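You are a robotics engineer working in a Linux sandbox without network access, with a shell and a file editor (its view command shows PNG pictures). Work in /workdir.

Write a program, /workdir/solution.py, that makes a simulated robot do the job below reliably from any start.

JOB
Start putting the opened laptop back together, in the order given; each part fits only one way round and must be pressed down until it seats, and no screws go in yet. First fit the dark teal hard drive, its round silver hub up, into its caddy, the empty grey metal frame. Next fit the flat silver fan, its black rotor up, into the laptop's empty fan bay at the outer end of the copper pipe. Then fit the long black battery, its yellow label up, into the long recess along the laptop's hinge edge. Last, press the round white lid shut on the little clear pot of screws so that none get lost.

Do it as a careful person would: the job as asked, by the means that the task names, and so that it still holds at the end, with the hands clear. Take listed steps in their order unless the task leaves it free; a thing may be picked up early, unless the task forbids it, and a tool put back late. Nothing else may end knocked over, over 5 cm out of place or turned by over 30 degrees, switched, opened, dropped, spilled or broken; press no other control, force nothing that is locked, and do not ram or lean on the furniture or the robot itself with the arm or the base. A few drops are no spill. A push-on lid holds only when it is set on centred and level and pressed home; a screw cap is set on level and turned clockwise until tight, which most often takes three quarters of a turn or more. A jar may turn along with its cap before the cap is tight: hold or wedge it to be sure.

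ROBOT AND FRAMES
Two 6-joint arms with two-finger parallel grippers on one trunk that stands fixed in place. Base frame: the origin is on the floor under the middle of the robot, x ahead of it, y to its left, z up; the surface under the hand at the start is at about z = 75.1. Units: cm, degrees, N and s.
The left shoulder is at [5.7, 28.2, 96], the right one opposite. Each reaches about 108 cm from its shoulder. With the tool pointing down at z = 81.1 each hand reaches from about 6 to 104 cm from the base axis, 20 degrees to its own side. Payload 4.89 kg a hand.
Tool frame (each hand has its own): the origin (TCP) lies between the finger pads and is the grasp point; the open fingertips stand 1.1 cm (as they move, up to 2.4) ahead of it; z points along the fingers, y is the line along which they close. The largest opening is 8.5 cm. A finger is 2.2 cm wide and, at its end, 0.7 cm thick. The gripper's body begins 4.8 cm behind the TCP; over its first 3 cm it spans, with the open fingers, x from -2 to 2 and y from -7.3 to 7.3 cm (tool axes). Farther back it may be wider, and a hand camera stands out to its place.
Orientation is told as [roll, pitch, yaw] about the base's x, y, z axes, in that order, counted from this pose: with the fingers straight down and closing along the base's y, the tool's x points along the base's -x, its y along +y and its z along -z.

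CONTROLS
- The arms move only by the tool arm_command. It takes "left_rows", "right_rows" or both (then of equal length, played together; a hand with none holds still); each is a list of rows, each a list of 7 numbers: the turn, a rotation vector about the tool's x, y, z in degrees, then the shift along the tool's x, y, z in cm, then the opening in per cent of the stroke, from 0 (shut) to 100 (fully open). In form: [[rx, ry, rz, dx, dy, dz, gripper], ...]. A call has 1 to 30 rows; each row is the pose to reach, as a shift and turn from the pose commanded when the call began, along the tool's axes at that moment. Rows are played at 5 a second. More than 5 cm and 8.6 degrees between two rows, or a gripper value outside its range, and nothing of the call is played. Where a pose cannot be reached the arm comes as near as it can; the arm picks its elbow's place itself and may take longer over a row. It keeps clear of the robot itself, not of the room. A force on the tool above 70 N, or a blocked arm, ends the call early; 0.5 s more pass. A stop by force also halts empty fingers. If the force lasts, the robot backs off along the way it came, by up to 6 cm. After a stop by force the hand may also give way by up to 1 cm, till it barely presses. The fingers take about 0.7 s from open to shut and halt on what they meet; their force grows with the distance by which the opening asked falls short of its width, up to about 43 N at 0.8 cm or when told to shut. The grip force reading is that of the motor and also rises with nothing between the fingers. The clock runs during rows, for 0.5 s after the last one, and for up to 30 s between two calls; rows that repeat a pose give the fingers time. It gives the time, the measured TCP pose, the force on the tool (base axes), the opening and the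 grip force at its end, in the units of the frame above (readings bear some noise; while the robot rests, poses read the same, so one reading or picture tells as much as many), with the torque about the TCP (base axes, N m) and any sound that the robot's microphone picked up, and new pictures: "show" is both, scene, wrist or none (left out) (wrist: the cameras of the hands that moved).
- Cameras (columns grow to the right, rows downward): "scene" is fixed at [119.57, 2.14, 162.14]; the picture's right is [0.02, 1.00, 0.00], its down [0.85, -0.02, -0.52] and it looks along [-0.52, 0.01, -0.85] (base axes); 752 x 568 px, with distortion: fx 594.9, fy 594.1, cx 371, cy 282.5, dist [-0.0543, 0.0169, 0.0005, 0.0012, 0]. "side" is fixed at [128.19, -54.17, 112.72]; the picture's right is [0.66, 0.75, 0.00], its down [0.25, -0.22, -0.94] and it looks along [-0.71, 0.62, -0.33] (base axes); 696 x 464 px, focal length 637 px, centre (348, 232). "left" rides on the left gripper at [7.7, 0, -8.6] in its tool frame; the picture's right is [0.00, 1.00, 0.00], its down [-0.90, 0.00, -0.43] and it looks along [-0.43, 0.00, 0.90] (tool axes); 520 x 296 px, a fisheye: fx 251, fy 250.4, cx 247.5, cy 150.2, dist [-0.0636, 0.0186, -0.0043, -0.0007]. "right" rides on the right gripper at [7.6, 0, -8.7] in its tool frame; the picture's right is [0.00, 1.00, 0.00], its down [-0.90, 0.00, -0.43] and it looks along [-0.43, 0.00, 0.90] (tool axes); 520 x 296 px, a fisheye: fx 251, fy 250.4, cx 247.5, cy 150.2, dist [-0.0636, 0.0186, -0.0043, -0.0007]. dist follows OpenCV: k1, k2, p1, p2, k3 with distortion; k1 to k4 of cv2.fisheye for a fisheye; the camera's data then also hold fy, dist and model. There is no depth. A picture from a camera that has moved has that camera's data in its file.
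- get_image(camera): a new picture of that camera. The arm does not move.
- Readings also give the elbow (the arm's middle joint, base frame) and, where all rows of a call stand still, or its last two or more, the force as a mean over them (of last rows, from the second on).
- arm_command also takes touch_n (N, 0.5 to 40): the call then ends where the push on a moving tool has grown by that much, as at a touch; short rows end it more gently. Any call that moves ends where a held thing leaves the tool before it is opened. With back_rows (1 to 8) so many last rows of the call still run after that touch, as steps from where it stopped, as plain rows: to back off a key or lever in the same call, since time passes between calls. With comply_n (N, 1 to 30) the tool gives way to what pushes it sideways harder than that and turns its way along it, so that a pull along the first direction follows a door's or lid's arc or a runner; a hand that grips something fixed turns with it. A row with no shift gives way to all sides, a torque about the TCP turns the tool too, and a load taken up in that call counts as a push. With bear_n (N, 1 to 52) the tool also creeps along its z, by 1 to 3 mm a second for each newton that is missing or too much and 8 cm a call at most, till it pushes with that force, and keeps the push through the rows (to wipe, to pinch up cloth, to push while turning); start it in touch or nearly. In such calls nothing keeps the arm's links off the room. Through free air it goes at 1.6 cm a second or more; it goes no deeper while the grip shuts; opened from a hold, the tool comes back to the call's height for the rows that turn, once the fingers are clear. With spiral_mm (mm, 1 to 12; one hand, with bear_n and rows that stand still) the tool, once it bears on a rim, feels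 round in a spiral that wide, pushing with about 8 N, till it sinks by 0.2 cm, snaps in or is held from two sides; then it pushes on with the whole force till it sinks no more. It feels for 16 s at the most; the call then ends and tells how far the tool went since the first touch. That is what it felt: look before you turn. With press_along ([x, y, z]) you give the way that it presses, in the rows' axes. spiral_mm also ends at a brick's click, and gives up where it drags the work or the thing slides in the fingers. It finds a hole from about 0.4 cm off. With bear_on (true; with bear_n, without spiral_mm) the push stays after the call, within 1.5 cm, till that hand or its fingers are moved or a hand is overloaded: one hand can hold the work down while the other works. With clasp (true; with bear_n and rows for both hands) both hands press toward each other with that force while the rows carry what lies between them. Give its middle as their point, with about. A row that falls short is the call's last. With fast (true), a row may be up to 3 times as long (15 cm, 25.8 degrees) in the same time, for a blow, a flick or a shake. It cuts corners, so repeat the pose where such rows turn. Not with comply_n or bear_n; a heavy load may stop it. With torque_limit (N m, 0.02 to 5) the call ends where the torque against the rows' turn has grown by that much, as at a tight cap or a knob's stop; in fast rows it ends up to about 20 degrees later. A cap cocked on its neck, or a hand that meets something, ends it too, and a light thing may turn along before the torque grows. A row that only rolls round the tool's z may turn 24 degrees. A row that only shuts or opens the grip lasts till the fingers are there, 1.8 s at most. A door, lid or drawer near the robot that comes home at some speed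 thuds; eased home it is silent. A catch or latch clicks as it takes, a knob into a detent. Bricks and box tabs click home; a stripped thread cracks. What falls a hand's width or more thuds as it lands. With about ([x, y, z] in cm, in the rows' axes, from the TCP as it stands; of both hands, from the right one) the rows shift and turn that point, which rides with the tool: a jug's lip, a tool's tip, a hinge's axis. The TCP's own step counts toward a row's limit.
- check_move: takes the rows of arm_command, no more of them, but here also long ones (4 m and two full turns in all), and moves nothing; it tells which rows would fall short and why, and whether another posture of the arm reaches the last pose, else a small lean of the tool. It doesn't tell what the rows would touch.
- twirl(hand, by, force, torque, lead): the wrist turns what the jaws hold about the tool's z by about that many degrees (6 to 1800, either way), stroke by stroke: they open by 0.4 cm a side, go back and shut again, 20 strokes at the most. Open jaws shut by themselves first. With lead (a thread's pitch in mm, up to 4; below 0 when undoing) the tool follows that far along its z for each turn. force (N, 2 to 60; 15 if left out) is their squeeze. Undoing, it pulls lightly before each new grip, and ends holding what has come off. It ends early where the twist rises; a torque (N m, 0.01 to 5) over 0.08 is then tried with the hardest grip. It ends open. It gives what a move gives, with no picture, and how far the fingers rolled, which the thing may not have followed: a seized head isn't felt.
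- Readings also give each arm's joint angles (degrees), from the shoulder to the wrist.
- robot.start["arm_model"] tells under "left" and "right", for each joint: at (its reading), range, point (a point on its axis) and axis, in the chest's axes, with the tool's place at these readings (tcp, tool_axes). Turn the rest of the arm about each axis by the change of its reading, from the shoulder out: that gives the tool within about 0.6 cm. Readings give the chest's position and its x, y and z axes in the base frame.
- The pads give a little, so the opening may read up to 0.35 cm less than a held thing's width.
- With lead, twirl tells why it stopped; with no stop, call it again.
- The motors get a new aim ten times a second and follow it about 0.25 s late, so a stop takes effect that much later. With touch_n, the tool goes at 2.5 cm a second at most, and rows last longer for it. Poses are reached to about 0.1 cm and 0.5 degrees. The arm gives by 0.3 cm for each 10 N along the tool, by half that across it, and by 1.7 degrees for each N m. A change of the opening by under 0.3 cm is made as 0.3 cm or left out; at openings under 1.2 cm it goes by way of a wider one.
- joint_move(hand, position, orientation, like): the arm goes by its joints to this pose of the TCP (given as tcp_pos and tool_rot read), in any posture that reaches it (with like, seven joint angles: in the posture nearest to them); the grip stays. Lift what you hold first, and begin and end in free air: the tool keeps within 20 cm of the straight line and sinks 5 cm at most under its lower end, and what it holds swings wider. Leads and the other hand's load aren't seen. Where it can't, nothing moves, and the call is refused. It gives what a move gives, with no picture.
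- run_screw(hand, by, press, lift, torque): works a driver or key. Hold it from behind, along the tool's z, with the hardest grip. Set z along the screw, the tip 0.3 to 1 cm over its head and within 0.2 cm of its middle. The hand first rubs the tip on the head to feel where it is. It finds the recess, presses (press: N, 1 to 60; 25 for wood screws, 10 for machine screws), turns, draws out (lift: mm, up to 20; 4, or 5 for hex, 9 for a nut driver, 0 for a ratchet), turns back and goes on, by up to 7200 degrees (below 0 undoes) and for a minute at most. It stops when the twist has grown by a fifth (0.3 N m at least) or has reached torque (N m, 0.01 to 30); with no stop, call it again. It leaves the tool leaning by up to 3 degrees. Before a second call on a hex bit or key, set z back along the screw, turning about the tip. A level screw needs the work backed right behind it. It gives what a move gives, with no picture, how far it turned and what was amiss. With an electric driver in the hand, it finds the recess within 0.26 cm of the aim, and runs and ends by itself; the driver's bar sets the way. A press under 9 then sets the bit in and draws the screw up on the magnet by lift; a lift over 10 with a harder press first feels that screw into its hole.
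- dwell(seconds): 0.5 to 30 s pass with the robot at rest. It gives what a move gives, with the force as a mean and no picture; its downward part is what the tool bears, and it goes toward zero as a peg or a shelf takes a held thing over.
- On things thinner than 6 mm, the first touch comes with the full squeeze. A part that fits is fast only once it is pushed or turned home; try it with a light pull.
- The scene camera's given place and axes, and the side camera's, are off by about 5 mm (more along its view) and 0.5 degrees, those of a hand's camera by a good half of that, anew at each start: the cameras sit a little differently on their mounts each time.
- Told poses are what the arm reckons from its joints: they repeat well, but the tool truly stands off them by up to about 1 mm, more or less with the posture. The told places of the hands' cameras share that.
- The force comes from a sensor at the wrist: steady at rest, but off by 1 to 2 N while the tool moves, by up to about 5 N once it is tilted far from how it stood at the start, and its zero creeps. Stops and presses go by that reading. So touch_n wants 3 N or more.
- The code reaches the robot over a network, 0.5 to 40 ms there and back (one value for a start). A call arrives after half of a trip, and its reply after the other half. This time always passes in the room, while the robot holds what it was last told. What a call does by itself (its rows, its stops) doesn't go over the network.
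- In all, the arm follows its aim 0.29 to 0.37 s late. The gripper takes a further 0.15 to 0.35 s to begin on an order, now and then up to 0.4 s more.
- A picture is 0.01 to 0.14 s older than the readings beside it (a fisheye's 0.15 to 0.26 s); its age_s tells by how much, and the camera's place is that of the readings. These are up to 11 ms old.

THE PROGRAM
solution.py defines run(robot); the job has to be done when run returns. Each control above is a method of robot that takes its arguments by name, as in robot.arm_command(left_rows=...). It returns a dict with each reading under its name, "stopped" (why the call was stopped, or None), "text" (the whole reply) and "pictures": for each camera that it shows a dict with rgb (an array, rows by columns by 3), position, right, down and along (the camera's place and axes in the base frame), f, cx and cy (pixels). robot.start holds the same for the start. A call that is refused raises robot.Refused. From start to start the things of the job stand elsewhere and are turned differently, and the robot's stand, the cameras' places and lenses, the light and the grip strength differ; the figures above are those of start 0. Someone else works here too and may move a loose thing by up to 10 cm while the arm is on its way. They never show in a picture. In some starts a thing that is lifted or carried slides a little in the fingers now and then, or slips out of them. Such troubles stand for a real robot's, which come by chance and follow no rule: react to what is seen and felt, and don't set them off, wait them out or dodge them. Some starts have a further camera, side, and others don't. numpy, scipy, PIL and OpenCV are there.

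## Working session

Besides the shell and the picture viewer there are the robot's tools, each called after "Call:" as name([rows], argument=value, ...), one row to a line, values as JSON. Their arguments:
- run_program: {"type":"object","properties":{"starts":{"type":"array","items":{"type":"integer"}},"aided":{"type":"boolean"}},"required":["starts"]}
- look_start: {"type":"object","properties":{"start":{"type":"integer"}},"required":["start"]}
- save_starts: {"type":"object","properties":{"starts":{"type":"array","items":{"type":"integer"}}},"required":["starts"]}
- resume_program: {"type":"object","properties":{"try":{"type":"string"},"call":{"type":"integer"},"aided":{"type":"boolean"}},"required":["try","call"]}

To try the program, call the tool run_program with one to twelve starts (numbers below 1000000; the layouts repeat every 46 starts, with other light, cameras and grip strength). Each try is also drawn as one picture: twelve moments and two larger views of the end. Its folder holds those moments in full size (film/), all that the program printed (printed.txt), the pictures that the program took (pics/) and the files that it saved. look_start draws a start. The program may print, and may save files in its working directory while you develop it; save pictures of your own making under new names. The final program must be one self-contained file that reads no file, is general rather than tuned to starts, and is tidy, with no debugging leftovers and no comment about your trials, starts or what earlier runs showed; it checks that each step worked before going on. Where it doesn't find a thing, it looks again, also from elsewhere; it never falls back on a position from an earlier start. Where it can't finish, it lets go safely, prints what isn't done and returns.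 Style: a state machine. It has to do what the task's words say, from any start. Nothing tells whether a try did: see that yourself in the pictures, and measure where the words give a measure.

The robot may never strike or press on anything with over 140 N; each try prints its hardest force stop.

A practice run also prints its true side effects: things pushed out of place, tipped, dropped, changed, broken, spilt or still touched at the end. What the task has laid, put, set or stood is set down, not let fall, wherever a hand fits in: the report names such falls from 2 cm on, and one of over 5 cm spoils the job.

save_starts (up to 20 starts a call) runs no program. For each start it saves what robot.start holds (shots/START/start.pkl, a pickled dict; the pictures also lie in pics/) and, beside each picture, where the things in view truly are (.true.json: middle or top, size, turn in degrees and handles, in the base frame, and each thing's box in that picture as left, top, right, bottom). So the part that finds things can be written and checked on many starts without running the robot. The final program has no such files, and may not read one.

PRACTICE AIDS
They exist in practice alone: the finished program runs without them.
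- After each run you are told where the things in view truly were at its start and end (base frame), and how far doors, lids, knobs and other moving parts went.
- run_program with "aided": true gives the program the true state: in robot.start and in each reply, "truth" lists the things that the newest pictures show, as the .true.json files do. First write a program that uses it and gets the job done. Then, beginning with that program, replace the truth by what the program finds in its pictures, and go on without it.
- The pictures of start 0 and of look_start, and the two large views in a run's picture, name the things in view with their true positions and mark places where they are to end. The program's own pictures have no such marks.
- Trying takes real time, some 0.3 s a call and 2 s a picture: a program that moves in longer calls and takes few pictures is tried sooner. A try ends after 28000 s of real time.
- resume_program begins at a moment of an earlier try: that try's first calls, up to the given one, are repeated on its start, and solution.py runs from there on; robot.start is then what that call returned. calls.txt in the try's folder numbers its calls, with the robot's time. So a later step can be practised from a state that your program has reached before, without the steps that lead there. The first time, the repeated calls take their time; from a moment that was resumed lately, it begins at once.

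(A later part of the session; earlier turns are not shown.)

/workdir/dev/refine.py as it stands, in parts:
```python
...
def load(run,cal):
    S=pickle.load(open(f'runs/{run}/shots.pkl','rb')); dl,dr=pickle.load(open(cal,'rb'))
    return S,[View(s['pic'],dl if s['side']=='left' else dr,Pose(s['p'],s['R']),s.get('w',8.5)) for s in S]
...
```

```bash
cd /workdir && cat dev/models0.py dev/refine.py dev/viz.py dev/exp4.py
```

```text
B=lambda *a:('box',list(a)); D=lambda *a:('disc',list(a)); Pl=lambda *a:('poly',[v for p in a for v in p])
RAW={
'DRIVE':[('DARK',None,B(-5,5,-3.5,3.5)),('GOLD',None,B(-5,-4.55,-2.05,2.25)),
 ('TEAL',.68,Pl((-4.5,-3.3),(1.2,-3.3),(2.2,-2.4),(2.2,2.7),(1.5,3.3),(-4.5,3.3))),
 ('PALE',.68,D(-.4,0,1.15)),('GOLD',None,D(-.4,0,.97)),('PALE',None,D(-.4,0,.45)),
 ('STEEL',.7,D(-3.6,3.09,.32)),('STEEL',.7,D(-3.6,-3.09,.32)),('STEEL',.7,D(4.06,3.09,.32)),('STEEL',.7,D(4.06,-3.09,.32)),
 ('PALE',.68,B(-2.55,-1.98,-2.32,-1.25)),('PALE',.62,B(2.75,3.65,1.15,2.05)),('PALE',.62,D(2.55,.5,.24)),('PALE',.62,D(4.15,1,.24)),('PALE',.62,D(3.55,-2,.24))],
'CADDY':[('DARK',None,B(-5,4.8,-3.55,3.55)),('CLOTH',.05,B(-4.25,3.65,-2.8,2.85)),('GREY',None,B(4.1,4.8,-3.55,3.55)),
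 ('STEEL',.55,B(4.72,4.85,-3.5,3.5)),('STEEL',.55,B(4.8,5.8,2.5,3.15)),('STEEL',.55,B(4.8,5.8,-3.1,-2.45)),('STEEL',.55,D(5.85,2.83,.37)),('STEEL',.55,D(5.85,-2.78,.37)),
 ('STEEL',.85,B(-6.05,4.9,3.53,3.66)),('STEEL',.85,B(-6.05,4.9,-3.63,-3.5)),('STEEL',.85,D(-6.05,3.32,.35)),('STEEL',.85,D(-6.05,-3.28,.35)),
 ('DARK',.55,D(5.85,2.83,.12)),('DARK',.55,D(5.85,-2.78,.12)),('DARK',.85,D(-6.05,3.32,.12)),('DARK',.85,D(-6.05,-3.28,.12))],
'FAN':[('PALE',.7,Pl((-3.48,-3.1),(.5,-3.0),(1.5,-2.75),(2.3,-2.25),(2.85,-1.6),(3.2,-.8),(3.33,.2),(3.15,1.3),(2.75,2.3),(2.1,3.15),(1.3,3.75),(.4,4.05),(-.6,4.18),(-3.48,4.05))),
 ('WHITE',None,B(-3.6,-2.65,-.4,3.2)),('BLACK',.7,D(0,0,1.98)),('DARK',None,D(0,0,1.15))],
'BATTERY':[('DARK',None,Pl((-14.35,-1.15),(-5.2,-1.15),(-5.2,-1.7),(14.35,-1.55),(14.35,1.7),(-14.35,1.7))),
 ('YELLOW',1.,B(-5.15,4.85,-1.7,-.42)),('WHITE',1.,B(4.85,9.6,-1.7,-.42))],
'POT':[('STEEL',1.7,D(0,0,1.68)),('CLOTH',1.7,D(0,0,1.55)),('DARK',None,D(0,0,.9))],
'LID':[('WHITE',.7,D(0,0,1.87))],
'LAPTOP':[('DARK',None,B(-17.45,17.45,-12.3,12.2)),('PALE',None,B(-16.7,17,-3.8,8.65)),('PALE',None,B(-16.7,-5,8.5,8.9)),('PALE',None,B(-15,-3.6,-11.6,-3.7)),('BLUE',None,B(-3,17.3,-12,1)),
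 ('DARK',1.1,B(-12.55,-5.65,-10.5,-5.05)),('DARK',1.1,B(-14.35,-13.35,-10.9,-7.75)),
 ('DARK',None,B(-2,.4,6.1,8.3)),('DARK',None,B(2.7,6.6,6.15,8.3)),('DARK',None,B(6,8.2,1.2,3)),
 ('DARK',1.1,B(9.8,13.65,8.62,9.6)),('DARK',1.05,B(-13.5,-5.2,8.9,9.6)),
 ('WHITE',1.6,B(-1.55,.35,6.8,7.65)),('GREEN',None,B(3.65,5.85,1,3.9)),('WHITE',1.7,B(3.7,5.8,1.6,3.3)),('SKY',1.5,B(.35,3.15,1.15,1.8)),
 ('STEEL',1.5,Pl((14.03,9.25),(17.1,9.25),(17.1,11.4),(15.3,11.4),(15.3,10.5),(14.03,10.5))),('DARK',1.5,D(14.53,9.95,.2)),('DARK',1.5,D(16.18,9.95,.2)),
 ('GREY',1.5,Pl((-17.4,9.7),(-14.42,9.7),(-14.42,10.3),(-15.8,10.3),(-15.8,11.2),(-17.4,11.2))),
 ('STEEL',None,B(15.9,16.9,1.2,8.3)),
 ('COPPER',2.,Pl((5.7,-3.35),(11.3,-3.35),(12.8,-3.05),(14.2,-2.3),(15.2,-1.2),(15.75,0),(15.9,1.2),(15.9,4.75),(14.98,4.75),(14.98,1),(14.8,-.1),(14.3,-1),(13.3,-1.85),(12,-2.35),(10.5,-2.5),(5.7,-2.65))),
 ('DARK',2.,B(14.98,15.9,1.42,2.)),('WHITE',2.,B(14.95,15.9,4.75,8.4)),('YELLOW',1.8,B(16.05,17.4,.35,1.1)),
 ('WHITE',1.7,D(10.55,-.25,.3)),('WHITE',1.7,D(11.25,-.25,.3)),('WHITE',1.7,D(11.95,-.5,.3)),('WHITE',1.7,D(11.85,-1.27,.3)),('WHITE',1.65,B(9.62,10.2,0,1)),
 ('COPPER',1.85,B(6.95,9.7,-2.55,-1.5)),('GREEN',None,B(4.3,11.2,-7.65,-5)),('WHITE',1.65,B(5.2,10.55,-6.85,-5.75)),
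 ('WHITE',1.55,B(13.8,15.4,-5.15,-4.35)),('WHITE',1.75,B(15.9,17.4,-4.7,-3.05)),('WHITE',1.75,B(15.4,17.4,-8.55,-7.3)),('WHITE',1.5,B(1.9,3.2,-11.3,-10)),
 ('DARK',1.05,D(-15.43,8.5,.13)),('DARK',1.05,D(-12.22,8.5,.13)),('DARK',1.05,D(-9.25,8.5,.13)),('DARK',1.05,D(-6.37,8.55,.13)),('DARK',1.05,D(-11.07,7.93,.14)),('DARK',1.05,D(-7.4,7.93,.14)),
 ('DARK',1.05,D(-7.42,4.93,.14)),('DARK',1.05,D(-10.32,2.93,.14)),('DARK',1.05,D(-6.3,2.97,.14)),('DARK',1.05,D(-11.02,.97,.14)),('DARK',1.05,D(-6.98,1,.14)),('DARK',1.05,D(-15.37,3,.13)),
 ('GREY',1.05,B(-5.3,-3.85,5.68,6.28)),('GREY',1.05,B(-5.3,-3.85,0,.55)),
 ]}
META={'DRIVE':('hard drive',.7,False,.2),'CADDY':('caddy',.5,False,.25),'FAN':('fan',.7,False,.2),'BATTERY':('battery',1.,False,.2),'POT':('pot',1.7,True,.15),'LID':('lid',.7,True,.15),'LAPTOP':('laptop',1.4,False,.25)}
import sys,copy,pickle; sys.path.insert(0,'dev')
for f in ('a_head','b_draw','d_see'): exec(open(f'src/{f}.py').read())
from models0 import RAW,META
from scipy.optimize import least_squares
def outline(s):
    k,v=s
    return box(*v) if k=='box' else disc(*v) if k=='disc' else [tuple(p) for p in np.reshape(v,(-1,2))]
def build(n,raw):
    m=META[n]; return Drawing(m[0],m[1],[(globals()[c],z,outline(s)) for c,z,s in raw],m[2],m[3])
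def load(run,cal):
    S=pickle.load(open(f'runs/{run}/shots.pkl','rb')); dl,dr=pickle.load(open(cal,'rb'))
    return S,[View(s['pic'],dl if s['side']=='left' else dr,Pose(s['p'],s['R']),s.get('w',8.5)) for s in S]
def refine(n,raw,pose,views,iters=3):
    raw=copy.deepcopy(raw); 
    for it in range(iters):
        d=build(n,raw)
        s=fit_drawing(d,pose,views,reaches=(5,3,2))
        base=s.pose
        ps=[fit_drawing(d,base,[v],play=(.03,.03,0,0,0,.03),reaches=(2,2)) for v in views]
        print(n,it,np.round(base.p,3),round(base.yaw,2),round(s.fit,2),[round(p.fit,2) for p in ps])
        print('   per view',' '.join('%.2f,%.2f'%tuple((p.pose.p-base.p)[:2]) for p in ps))
        M=[match_edges(d,p.pose,v,3) for p,v in zip(ps,views)]
        for k,(c,z,sh) in enumerate(raw):
            if z is None: continue
            obs=[]
            for p,v,(num,at,nor,lk) in zip(ps,views,M):
                m=(d.patch[num]==k)&(lk>.65)
                if m.any(): obs.append((p.pose,v,d.points[num[m]],d.normals[num[m]],at[m],nor[m]))
            if not obs: print('none',k); continue
            o0=np.array(outline(sh)); nxt=np.roll(o0,-1,0)
            def seg(P):
                e=nxt-o0; t=np.clip(((P[:,None,:2]-o0)*e).sum(2)/(e*e).sum(1),0,1); dd=np.linalg.norm(o0+t[...,None]*e-P[:,None,:2],axis=2); j=dd.argmin(1); return j,t[np.arange(len(P)),j]
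            sg=[seg(o[2]) for o in obs]
            x0=np.r_[sh[1],z]
            def res(x,pr=True):
                o=np.array(outline((sh[0],list(x[:-1])))); on=np.roll(o,-1,0); R=[]
                for (ps_,v,P,N,at,nor),(j,t) in zip(obs,sg):
                    Q=np.c_[o[j]+(on[j]-o[j])*t[:,None],np.full(len(j),x[-1])]
                    R.append(((v.project(ps_(Q))-at)*nor).sum(1))
                return np.concatenate(R+([(x-x0)*6] if pr else []))
            r=least_squares(res,x0,loss='cauchy',f_scale=.4)
            raw[k]=(c,float(r.x[-1]),(sh[0],[float(a) for a in r.x[:-1]]))
            if it==iters-1:
                e=res(r.x,False); tot=sum((d.patch[m[0]]==k).sum() for m in M)
                print('  ',k,c,round(r.x[-1],2),sh[0],np.round(r.x[:-1],2).tolist(),'ok %.2f med %.2f'%((abs(e)<.8).sum()/tot,np.median(abs(e))))
    return raw
if __name__=='__main__':
    S,V=load('007_start8','tmp/cal8.pkl')
    out={}
    for n,pose,ids in (('DRIVE',(74,17.9,75.1,0),range(6)),('CADDY',(69.7,-18.3,75.1,105),range(38,44)),('FAN',(86,15.85,75.1,-90),range(6,11)),
        ('BATTERY',(63.6,11.3,75.1,90),[0,2,3,4,5,13,14,15,16]),('POT',(55.3,-9,75.1,0),range(47,51)),('LID',(52,-18,75.1,0),range(52,55)),('LAPTOP',(44.6,13.3,75.1,91),list(range(19,31))+list(range(33,38)))):
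        out[n]=refine(n,RAW[n],Pose.flat(*pose),[V[i] for i in ids])
    pickle.dump(out,open('tmp/models1.pkl','wb'))
import cv2,numpy as np,pickle
def sheet(ims,cols):
    h=max(i.shape[0] for i in ims);w=max(i.shape[1] for i in ims)
    rows=(len(ims)+cols-1)//cols
    S=np.zeros((rows*h,cols*w,3),np.uint8)
    for k,i in enumerate(ims):
        if i.ndim==2: i=np.dstack([i]*3)
        S[k//cols*h:k//cols*h+i.shape[0],k%cols*w:k%cols*w+i.shape[1]]=i
    return S
def save(n,rgb): cv2.imwrite(n,np.ascontiguousarray(np.clip(rgb,0,255).astype(np.uint8)[...,::-1]))
def up(im,f): return cv2.resize(im,None,fx=f,fy=f,interpolation=cv2.INTER_CUBIC)
def gam(im,g=0.7): return (255*(np.clip(im,0,255)/255.)**g).astype(np.uint8)
def lab(im,t):
    im=np.ascontiguousarray(im); cv2.putText(im,str(t),(4,16),0,.55,(255,255,0),1,cv2.LINE_AA); return im
def project(pic,P):
    d=np.asarray(P,float)-np.asarray(pic['position'])
    x,y,z=d@np.asarray(pic['right']),d@np.asarray(pic['down']),d@np.asarray(pic['along'])
    k=pic.get('dist')
    if pic.get('model')=='fisheye':
        r=np.hypot(x,y)+1e-9; t=np.arctan2(r,z); t2=t*t
        s=t*(1+t2*(k[0]+t2*(k[1]+t2*(k[2]+t2*k[3]))))/r
        a,b=x*s,y*s
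    else:
        a,b=x/z,y/z
        if k is not None:
            r2=a*a+b*b; g=1+r2*(k[0]+r2*(k[1]+r2*k[4]))
            a,b=a*g+2*k[2]*a*b+k[3]*(r2+2*a*a),b*g+k[2]*(r2+2*b*b)+2*k[3]*a*b
    return pic['f']*a+pic['cx'],pic.get('fy',pic['f'])*b+pic['cy']
def ortho(pic,c,yaw,z,ext,res,grid=False):
    "image right = local +x, image up = local +y"
    xs=np.arange(ext[0],ext[1],res)+res/2; ys=np.arange(ext[3],ext[2],-res)-res/2
    X,Y=np.meshgrid(xs,ys); a=np.radians(yaw)
    P=np.dstack([c[0]+X*np.cos(a)-Y*np.sin(a),c[1]+X*np.sin(a)+Y*np.cos(a),np.full_like(X,z)])
    u,v=project(pic,P)
    im=cv2.remap(pic['rgb'],u.astype(np.float32),v.astype(np.float32),cv2.INTER_CUBIC)
    return im
def ticks(im,ext,res,step=1):
    im=np.ascontiguousarray(im)
    for x in np.arange(np.ceil(ext[0]),ext[1],step):
        u=int(round((x-ext[0])/res)); cv2.line(im,(u,0),(u,6),(0,255,255)); cv2.putText(im,'%d'%x,(u-5,18),0,.35,(0,255,255),1)
        for y in np.arange(np.ceil(ext[2]),ext[3],step):
            v=int(round((ext[3]-y)/res)); im[max(v-1,0):v+1,max(u-1,0):u+1]=(0,255,255)
    for y in np.arange(np.ceil(ext[2]),ext[3],step):
        v=int(round((ext[3]-y)/res)); cv2.line(im,(0,v),(6,v),(0,255,255)); cv2.putText(im,'%d'%y,(8,v+4),0,.35,(0,255,255),1)
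    return im
def run(robot):
    L=Arm(robot,'left');Rr=Arm(robot,'right')
    T=truth(robot.start)
    Rr.go([40,-55,100],toolR(0))
    lap=np.array(T['opened laptop']['centre']); d=loc(T['hard drive']['centre'],0,0,0); b=loc(T['laptop battery']['centre'],0,0,0); f=d+[12,-2,0]
    c=T['drive caddy']['centre'];cy=T['drive caddy']['yaw']
    pick(L,d+[0,-.1,0],180-60*0 if False else 180-180,7,.25)
    t=loc(c,cy,-.3,0,.05+.25+tip(7))
    lower(L,t,toolR(cy),start=1.5)
    tr(L,'hard drive','drive caddy',cam='left')
    L.go(grip=7.6/8.5*100,hold=4);L.st('open')
    L.go(L.cp+[0,0,4],step=1); tr(L,'hard drive','drive caddy',cam='left')
    press(L,loc(c,cy,-.3,0,.75),cy,3.5); tr(L,'hard drive','drive caddy',cam='left')
    # fan
    pick(L,loc(f,-90,0,.55-.0),-90,7.2,.25)
    t=loc(lap,91,11.3,5.4-.55,1.05+.25+tip(7.2))
    lower(L,t,toolR(-89),start=1.5)
    tr(L,'laptop fan','fan rotor','opened laptop',cam='left')
    L.go(grip=7.7/8.5*100,hold=4);L.st('open')
    L.go(L.cp+[0,0,4],step=1); tr(L,'laptop fan','fan rotor',cam='left')
    press(L,loc(lap,91,11.3,5.2,1.75),-89,4.2); tr(L,'laptop fan','fan rotor','opened laptop',cam='left')
    # battery
    pick(L,b+[0,-.1,0],90,3.3,.15,extra=1.5)
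    t=loc(lap,91,-.2,10.4,1.05+.15+tip(3.3))
    lower(L,t,toolR(91),start=1.5)
    tr(L,'laptop battery','opened laptop',cam='left')
    L.go(grip=4.2/8.5*100,hold=4);L.st('open')
    L.go(L.cp+[0,0,4],step=1); tr(L,'laptop battery',cam='left')
    press(L,loc(lap,91,-.2,10.2,2.05),1,3); tr(L,'laptop battery','opened laptop',cam='left')
    L.go([50,45,100],toolR(0))
    lid=loc(T['screw pot lid']['centre'],0,0,0); pot=loc(T['screw pot']['centre'],0,0,0)
    pick(Rr,lid,90,3.7,.15,extra=1.5)
    lower(Rr,pot+[0,0,1.1+.15+tip(3.7)],toolR(110),start=1.6)
    tr(Rr,'screw pot lid','screw pot',cam='right')
    for fo in (5,15,25):
        Rr.go(hold=10,bear_n=fo); Rr.st('bear%d'%fo);tr(Rr,'screw pot lid','screw pot',cam='right')
    Rr.go(Rr.p+[0,0,.1]);Rr.go(grip=4.6/8.5*100,hold=4);Rr.st('open')
    Rr.go(Rr.cp+[0,0,4],step=1); tr(Rr,'screw pot lid','screw pot',cam='right')
    press(Rr,pot+[0,0,1.9],110,0);tr(Rr,'screw pot lid','screw pot',cam='right')
    Rr.go([40,-55,100],toolR(0))
```

```bash
cd /workdir && python -c "
import pickle,numpy as np
M=pickle.load(open('tmp/models1.pkl','rb'))
for n,r in M.items():
    print(n)
    for k,(c,z,s) in enumerate(r): print('  ',k,c,None if z is None else round(z,2),s[0],np.round(s[1],2).tolist())
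"; ls shots/32/pics; cat shots/32/pics/*scene.true.json | head -c 3000
```

```text
DRIVE
   0 DARK None box [-5.0, 5.0, -3.5, 3.5]
   1 GOLD None box [-5.0, -4.55, -2.05, 2.25]
   2 TEAL 0.66 poly [-4.52, -3.19, 1.24, -3.31, 2.19, -2.4, 2.2, 2.82, 1.59, 3.31, -4.51, 3.21]
   3 PALE 0.67 disc [-0.4, -0.0, 1.12]
   4 GOLD None disc [-0.4, 0.0, 0.97]
   5 PALE None disc [-0.4, 0.0, 0.45]
   6 STEEL 0.7 disc [-3.6, 3.09, 0.31]
   7 STEEL 0.69 disc [-3.6, -3.08, 0.31]
   8 STEEL 0.72 disc [4.06, 3.08, 0.3]
   9 STEEL 0.71 disc [4.06, -3.09, 0.3]
   10 PALE 0.69 box [-2.54, -1.97, -2.33, -1.28]
   11 PALE 0.6 box [2.8, 3.61, 1.17, 2.02]
   12 PALE 0.59 disc [2.61, 0.49, 0.19]
   13 PALE 0.6 disc [4.21, 0.99, 0.19]
   14 PALE 0.59 disc [3.61, -2.01, 0.19]
CADDY
   0 DARK None box [-5.0, 4.8, -3.55, 3.55]
   1 CLOTH 0.06 box [-4.2, 3.61, -2.78, 2.8]
   2 GREY None box [4.1, 4.8, -3.55, 3.55]
   3 STEEL 0.45 box [4.75, 4.86, -3.5, 3.5]
   4 STEEL 0.51 box [4.8, 5.8, 2.49, 3.16]
   5 STEEL 0.53 box [4.8, 5.8, -3.14, -2.45]
   6 STEEL 0.49 disc [5.85, 2.82, 0.33]
   7 STEEL 0.48 disc [5.85, -2.82, 0.32]
   8 STEEL 0.87 box [-6.05, 4.9, 3.56, 3.66]
   9 STEEL 0.85 box [-6.05, 4.9, -3.63, -3.53]
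   10 STEEL 0.87 disc [-6.01, 3.32, 0.31]
   11 STEEL 0.87 disc [-6.03, -3.25, 0.3]
   12 DARK 0.55 disc [5.85, 2.83, 0.12]
   13 DARK 0.55 disc [5.85, -2.78, 0.12]
   14 DARK 0.85 disc [-6.05, 3.32, 0.12]
   15 DARK 0.85 disc [-6.05, -3.28, 0.12]
FAN
   0 PALE 0.71 poly [-3.47, -3.1, 0.44, -3.0, 1.61, -2.72, 2.32, -2.26, 2.86, -1.63, 3.17, -0.84, 3.35, 0.23, 3.19, 1.29, 2.79, 2.36, 2.16, 3.19, 1.32, 3.8, 0.61, 4.04, -0.71, 4.21, -3.49, 4.06]
   1 WHITE None box [-3.6, -2.65, -0.4, 3.2]
   2 BLACK 0.68 disc [-0.02, -0.02, 1.99]
   3 DARK None disc [0.0, 0.0, 1.15]
BATTERY
   0 DARK None poly [-14.35, -1.15, -5.2, -1.15, -5.2, -1.7, 14.35, -1.55, 14.35, 1.7, -14.35, 1.7]
   1 YELLOW 0.98 box [-5.14, 4.84, -1.63, -0.43]
   2 WHITE 0.98 box [4.85, 9.59, -1.63, -0.43]
POT
   0 STEEL 1.65 disc [0.0, -0.0, 1.66]
   1 CLOTH 1.65 disc [-0.0, -0.0, 1.56]
   2 DARK None disc [0.0, 0.0, 0.9]
LID
   0 WHITE 0.68 disc [0.0, -0.0, 1.86]
LAPTOP
   0 DARK None box [-17.45, 17.45, -12.3, 12.2]
   1 PALE None box [-16.7, 17.0, -3.8, 8.65]
   2 PALE None box [-16.7, -5.0, 8.5, 8.9]
   3 PALE None box [-15.0, -3.6, -11.6, -3.7]
   4 BLUE None box [-3.0, 17.3, -12.0, 1.0]
   5 DARK 1.04 box [-12.57, -5.64, -10.52, -4.99]
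   6 DARK 1.03 box [-14.34, -13.33, -10.91, -7.74]
   7 DARK None box [-2.0, 0.4, 6.1, 8.3]
   8 DARK None box [2.7, 6.6, 6.15, 8.3]
   9 DARK None box [6.0, 8.2, 1.2, 3.0]
   10 DARK 1.1 box [9.8, 13.65, 8.59, 9.6]
   11 DARK 0.96 box [-13.5, -5.2, 8.9, 9.6]
   12 WHITE 1.55 box [-1.54, 0.41, 6.86, 7.73]
   13 GREEN None box [3.65, 5.85, 1.0, 3.9]
   14 WHITE 1.66 box [3.65, 5.85, 1.6, 3.25]
   15 SKY 1.44 box [-0.07, 3.4, 1.4, 1.69]
   16 STEEL 1.43 poly [14.01, 9.25, 17.1, 9.36, 17.06, 11.39, 15.42, 11.38, 15.3, 10.52, 14.06, 10.41]
   17 DARK 1.46 disc [14.52, 9.92, 0.19]
   18 DARK 1.46 disc [16.18, 9.93, 0.19]
   19 GREY 1.47 poly [-17.52, 9.83, -14.38, 9.76, -14.45, 10.36, -15.83, 10.41, -15.88, 11.28, -17.52, 11.22]
   20 STEEL None box [15.9, 16.9, 1.2, 8.3]
   21 COPPER 1.92 poly [5.75, -3.25, 11.14, -3.19, 12.77, -2.8, 14.14, -2.13, 15.18, -1.11, 15.73, 0.03, 15.95, 1.24, 15.85, 4.78, 15.06, 4.79, 14.95, -0.33, 14.8, -0.04, 14.2, -0.9, 13.28, -1.63, 11.98, -2.17, 10.56, -2.37, 5.73, -2.59]
   22 DARK 2.03 box [14.88, 15.91, 1.42, 1.99]
   23 WHITE 2.05 box [14.95, 15.9, 4.76, 8.43]
   24 YELLOW 1.85 box [16.06, 17.41, 0.36, 1.06]
   25 WHITE 1.69 disc [10.54, -0.22, 0.3]
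   26 WHITE 1.69 disc [11.24, -0.23, 0.29]
   27 WHITE 1.72 disc [11.93, -0.49, 0.29]
   28 WHITE 1.69 disc [11.84, -1.25, 0.29]
   29 WHITE 1.56 box [9.62, 10.2, -0.0, 1.03]
   30 COPPER 1.78 box [6.96, 9.68, -2.55, -1.48]
   31 GREEN None box [4.3, 11.2, -7.65, -5.0]
   32 WHITE 1.66 box [5.19, 10.52, -6.86, -5.75]
   33 WHITE 1.56 box [13.77, 15.38, -5.1, -4.37]
   34 WHITE 1.73 box [15.86, 17.37, -4.67, -3.07]
   35 WHITE 1.74 box [15.38, 17.41, -8.56, -7.35]
   36 WHITE 1.51 box [1.89, 3.15, -11.35, -10.0]
   37 DARK 1.05 disc [-15.43, 8.5, 0.13]
   38 DARK 1.05 disc [-12.22, 8.5, 0.13]
   39 DARK 1.05 disc [-9.25, 8.5, 0.13]
   40 DARK 1.05 disc [-6.37, 8.55, 0.13]
   41 DARK 1.05 disc [-11.07, 7.93, 0.14]
   42 DARK 1.05 disc [-7.4, 7.93, 0.14]
   43 DARK 1.05 disc [-7.42, 4.93, 0.14]
   44 DARK 1.05 disc [-10.32, 2.93, 0.14]
   45 DARK 1.05 disc [-6.3, 2.97, 0.14]
   46 DARK 1.05 disc [-11.02, 0.97, 0.14]
   47 DARK 1.05 disc [-6.98, 1.0, 0.14]
   48 DARK 1.05 disc [-15.37, 3.0, 0.13]
   49 GREY 1.02 box [-5.37, -3.8, 5.65, 6.29]
   50 GREY 1.02 box [-5.37, -3.81, -0.06, 0.59]
000_left.json
000_left.png
000_left.true.json
000_right.json
000_right.png
000_right.true.json
000_scene.json
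000_scene.png
000_scene.true.json
000_side.json
000_side.png
000_side.true.json
{"time_s": 0.0, "things": [{"name": "drive caddy", "centre": [84.8, -0.1, 75.4], "size": [12.5, 7.3, 0.8], "yaw": 73.0, "tilt": 0, "foot_top_z": [75.1, 75.8], "box": [302, 414, 409, 485]}, {"name": "opened laptop", "centre": [44.6, 13.3, 76.5], "size": [34.9, 24.6, 1.4], "yaw": -89.0, "tilt": 0, "foot_top_z": [75.8, 77.2], "box": [335, 201, 548, 297]}, {"name": "screw pot", "centre": [55.3, -9.0, 76.1], "size": [3.1, 2.9, 2.1], "yaw": -90.0, "tilt": 0, "foot_top_z": [75.1, 77.2], "box": [294, 278, 315, 298]}, {"name": "4 GB memory module", "centre": [50.9, 21.2, 76.6], "size": [6.9, 3.0, 0.2], "yaw": -89.0, "tilt": 0, "foot_top_z": [76.5, 76.8], "box": [462, 260, 505, 271]}, {"name": "copper heat sink", "centre": [42.3, 24.5, 76.6], "size": [11.3, 12.4, 1.0], "yaw": -89.0, "tilt": 0, "foot_top_z": [76.2, 77.1], "box": [466, 211, 527, 257]}, {"name": "screw pot lid", "centre": [52.0, -18.0, 75.4], "size": [3.7, 3.7, 0.8], "yaw": -90.0, "tilt": 0, "foot_top_z": [75.1, 75.8], "box": [242, 269, 264, 287]}, {"name": "wireless card", "centre": [41.8, 18.1, 76.7], "size": [2.2, 3.5, 0.2], "yaw": -89.0, "tilt": 0, "foot_top_z": [76.6, 76.8], "box": [452, 229, 466, 239]}, {"name": "solid state drive", "centre": [70.5, -33.0, 75.4], "size": [10.0, 7.0, 0.7], "yaw": -98.0, "tilt": 0, "foot_top_z": [75.1, 75.8], "box": [93, 342, 177, 388]}, {"name": "toothbrush", "centre": [49.9, -8.3, 75.8], "size": [16.2, 1.3, 1.6], "yaw": 23.0, "tilt": 0, "foot_top_z": [75.1, 76.6], "box": [294, 240, 330, 301]}, {"name": "laptop screen lid", "centre": [44.7, 13.3, 75.3], "handles": [[56.9, 13.6, 75.4]], "moves": "turns", "axis": [-0.02, 1.0, 0.0], "pivot": [32.5, 13.0, 75.7], "now": -0.0, "shut_open": [0.0, 130.0], "box":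 [335, 292, 546, 301]}, {"name": "laptop battery", "centre": [63.6, 11.4, 75.5], "size": [28.7, 3.4, 1.0], "yaw": -90.0, "tilt": 0, "foot_top_z": [75.1, 76.0], "box": [339, 319, 527, 335]}, {"name": "hard drive", "centre": [74.0, 18.0, 75.4], "size": [10.0, 7.0, 0.7], "yaw": 0.0, "tilt": 0, "foot_top_z": [75.1, 75.8], "box": [455, 353, 515, 412]}, {"name": "8 GB memory module", "centre": [77.0, -40.0, 75.2], "size": [6.9, 3.0, 0.2], "yaw": -78.0, "tilt": 0, "foot_top_z": [75.1, 75.3], "box": [47, 388, 101, 414]}, {"name": "steel parts dish", "centre": [85.0, 33.0, 76.6], "size": [11.2, 11.0, 3.2], "yaw": -90.0, "tilt": 0, "foot_top_z": [75.1, 78.2], "box": [570, 399, 662, 480]}, {"name": "fan rotor", "centre": [86.0, 16.0, 75.4], "moves": "turns", "axis": [0.0, 0.0, 1.0], "pivot": [86.0, 16.0, 75.5], "now": 0.0, "shut_open": [0.0, 360.0], "box": [466, 441, 498, 469]}, {"name": "laptop charging plug", "centre": [91.5, -28.9, 75.5], "size": [0.9, 0.8, 3.4], "yaw": 0.0, "tilt": 90, "foot_top_z": [75.1, 76.0], "box": [108, 493, 137, 501]}]}
```

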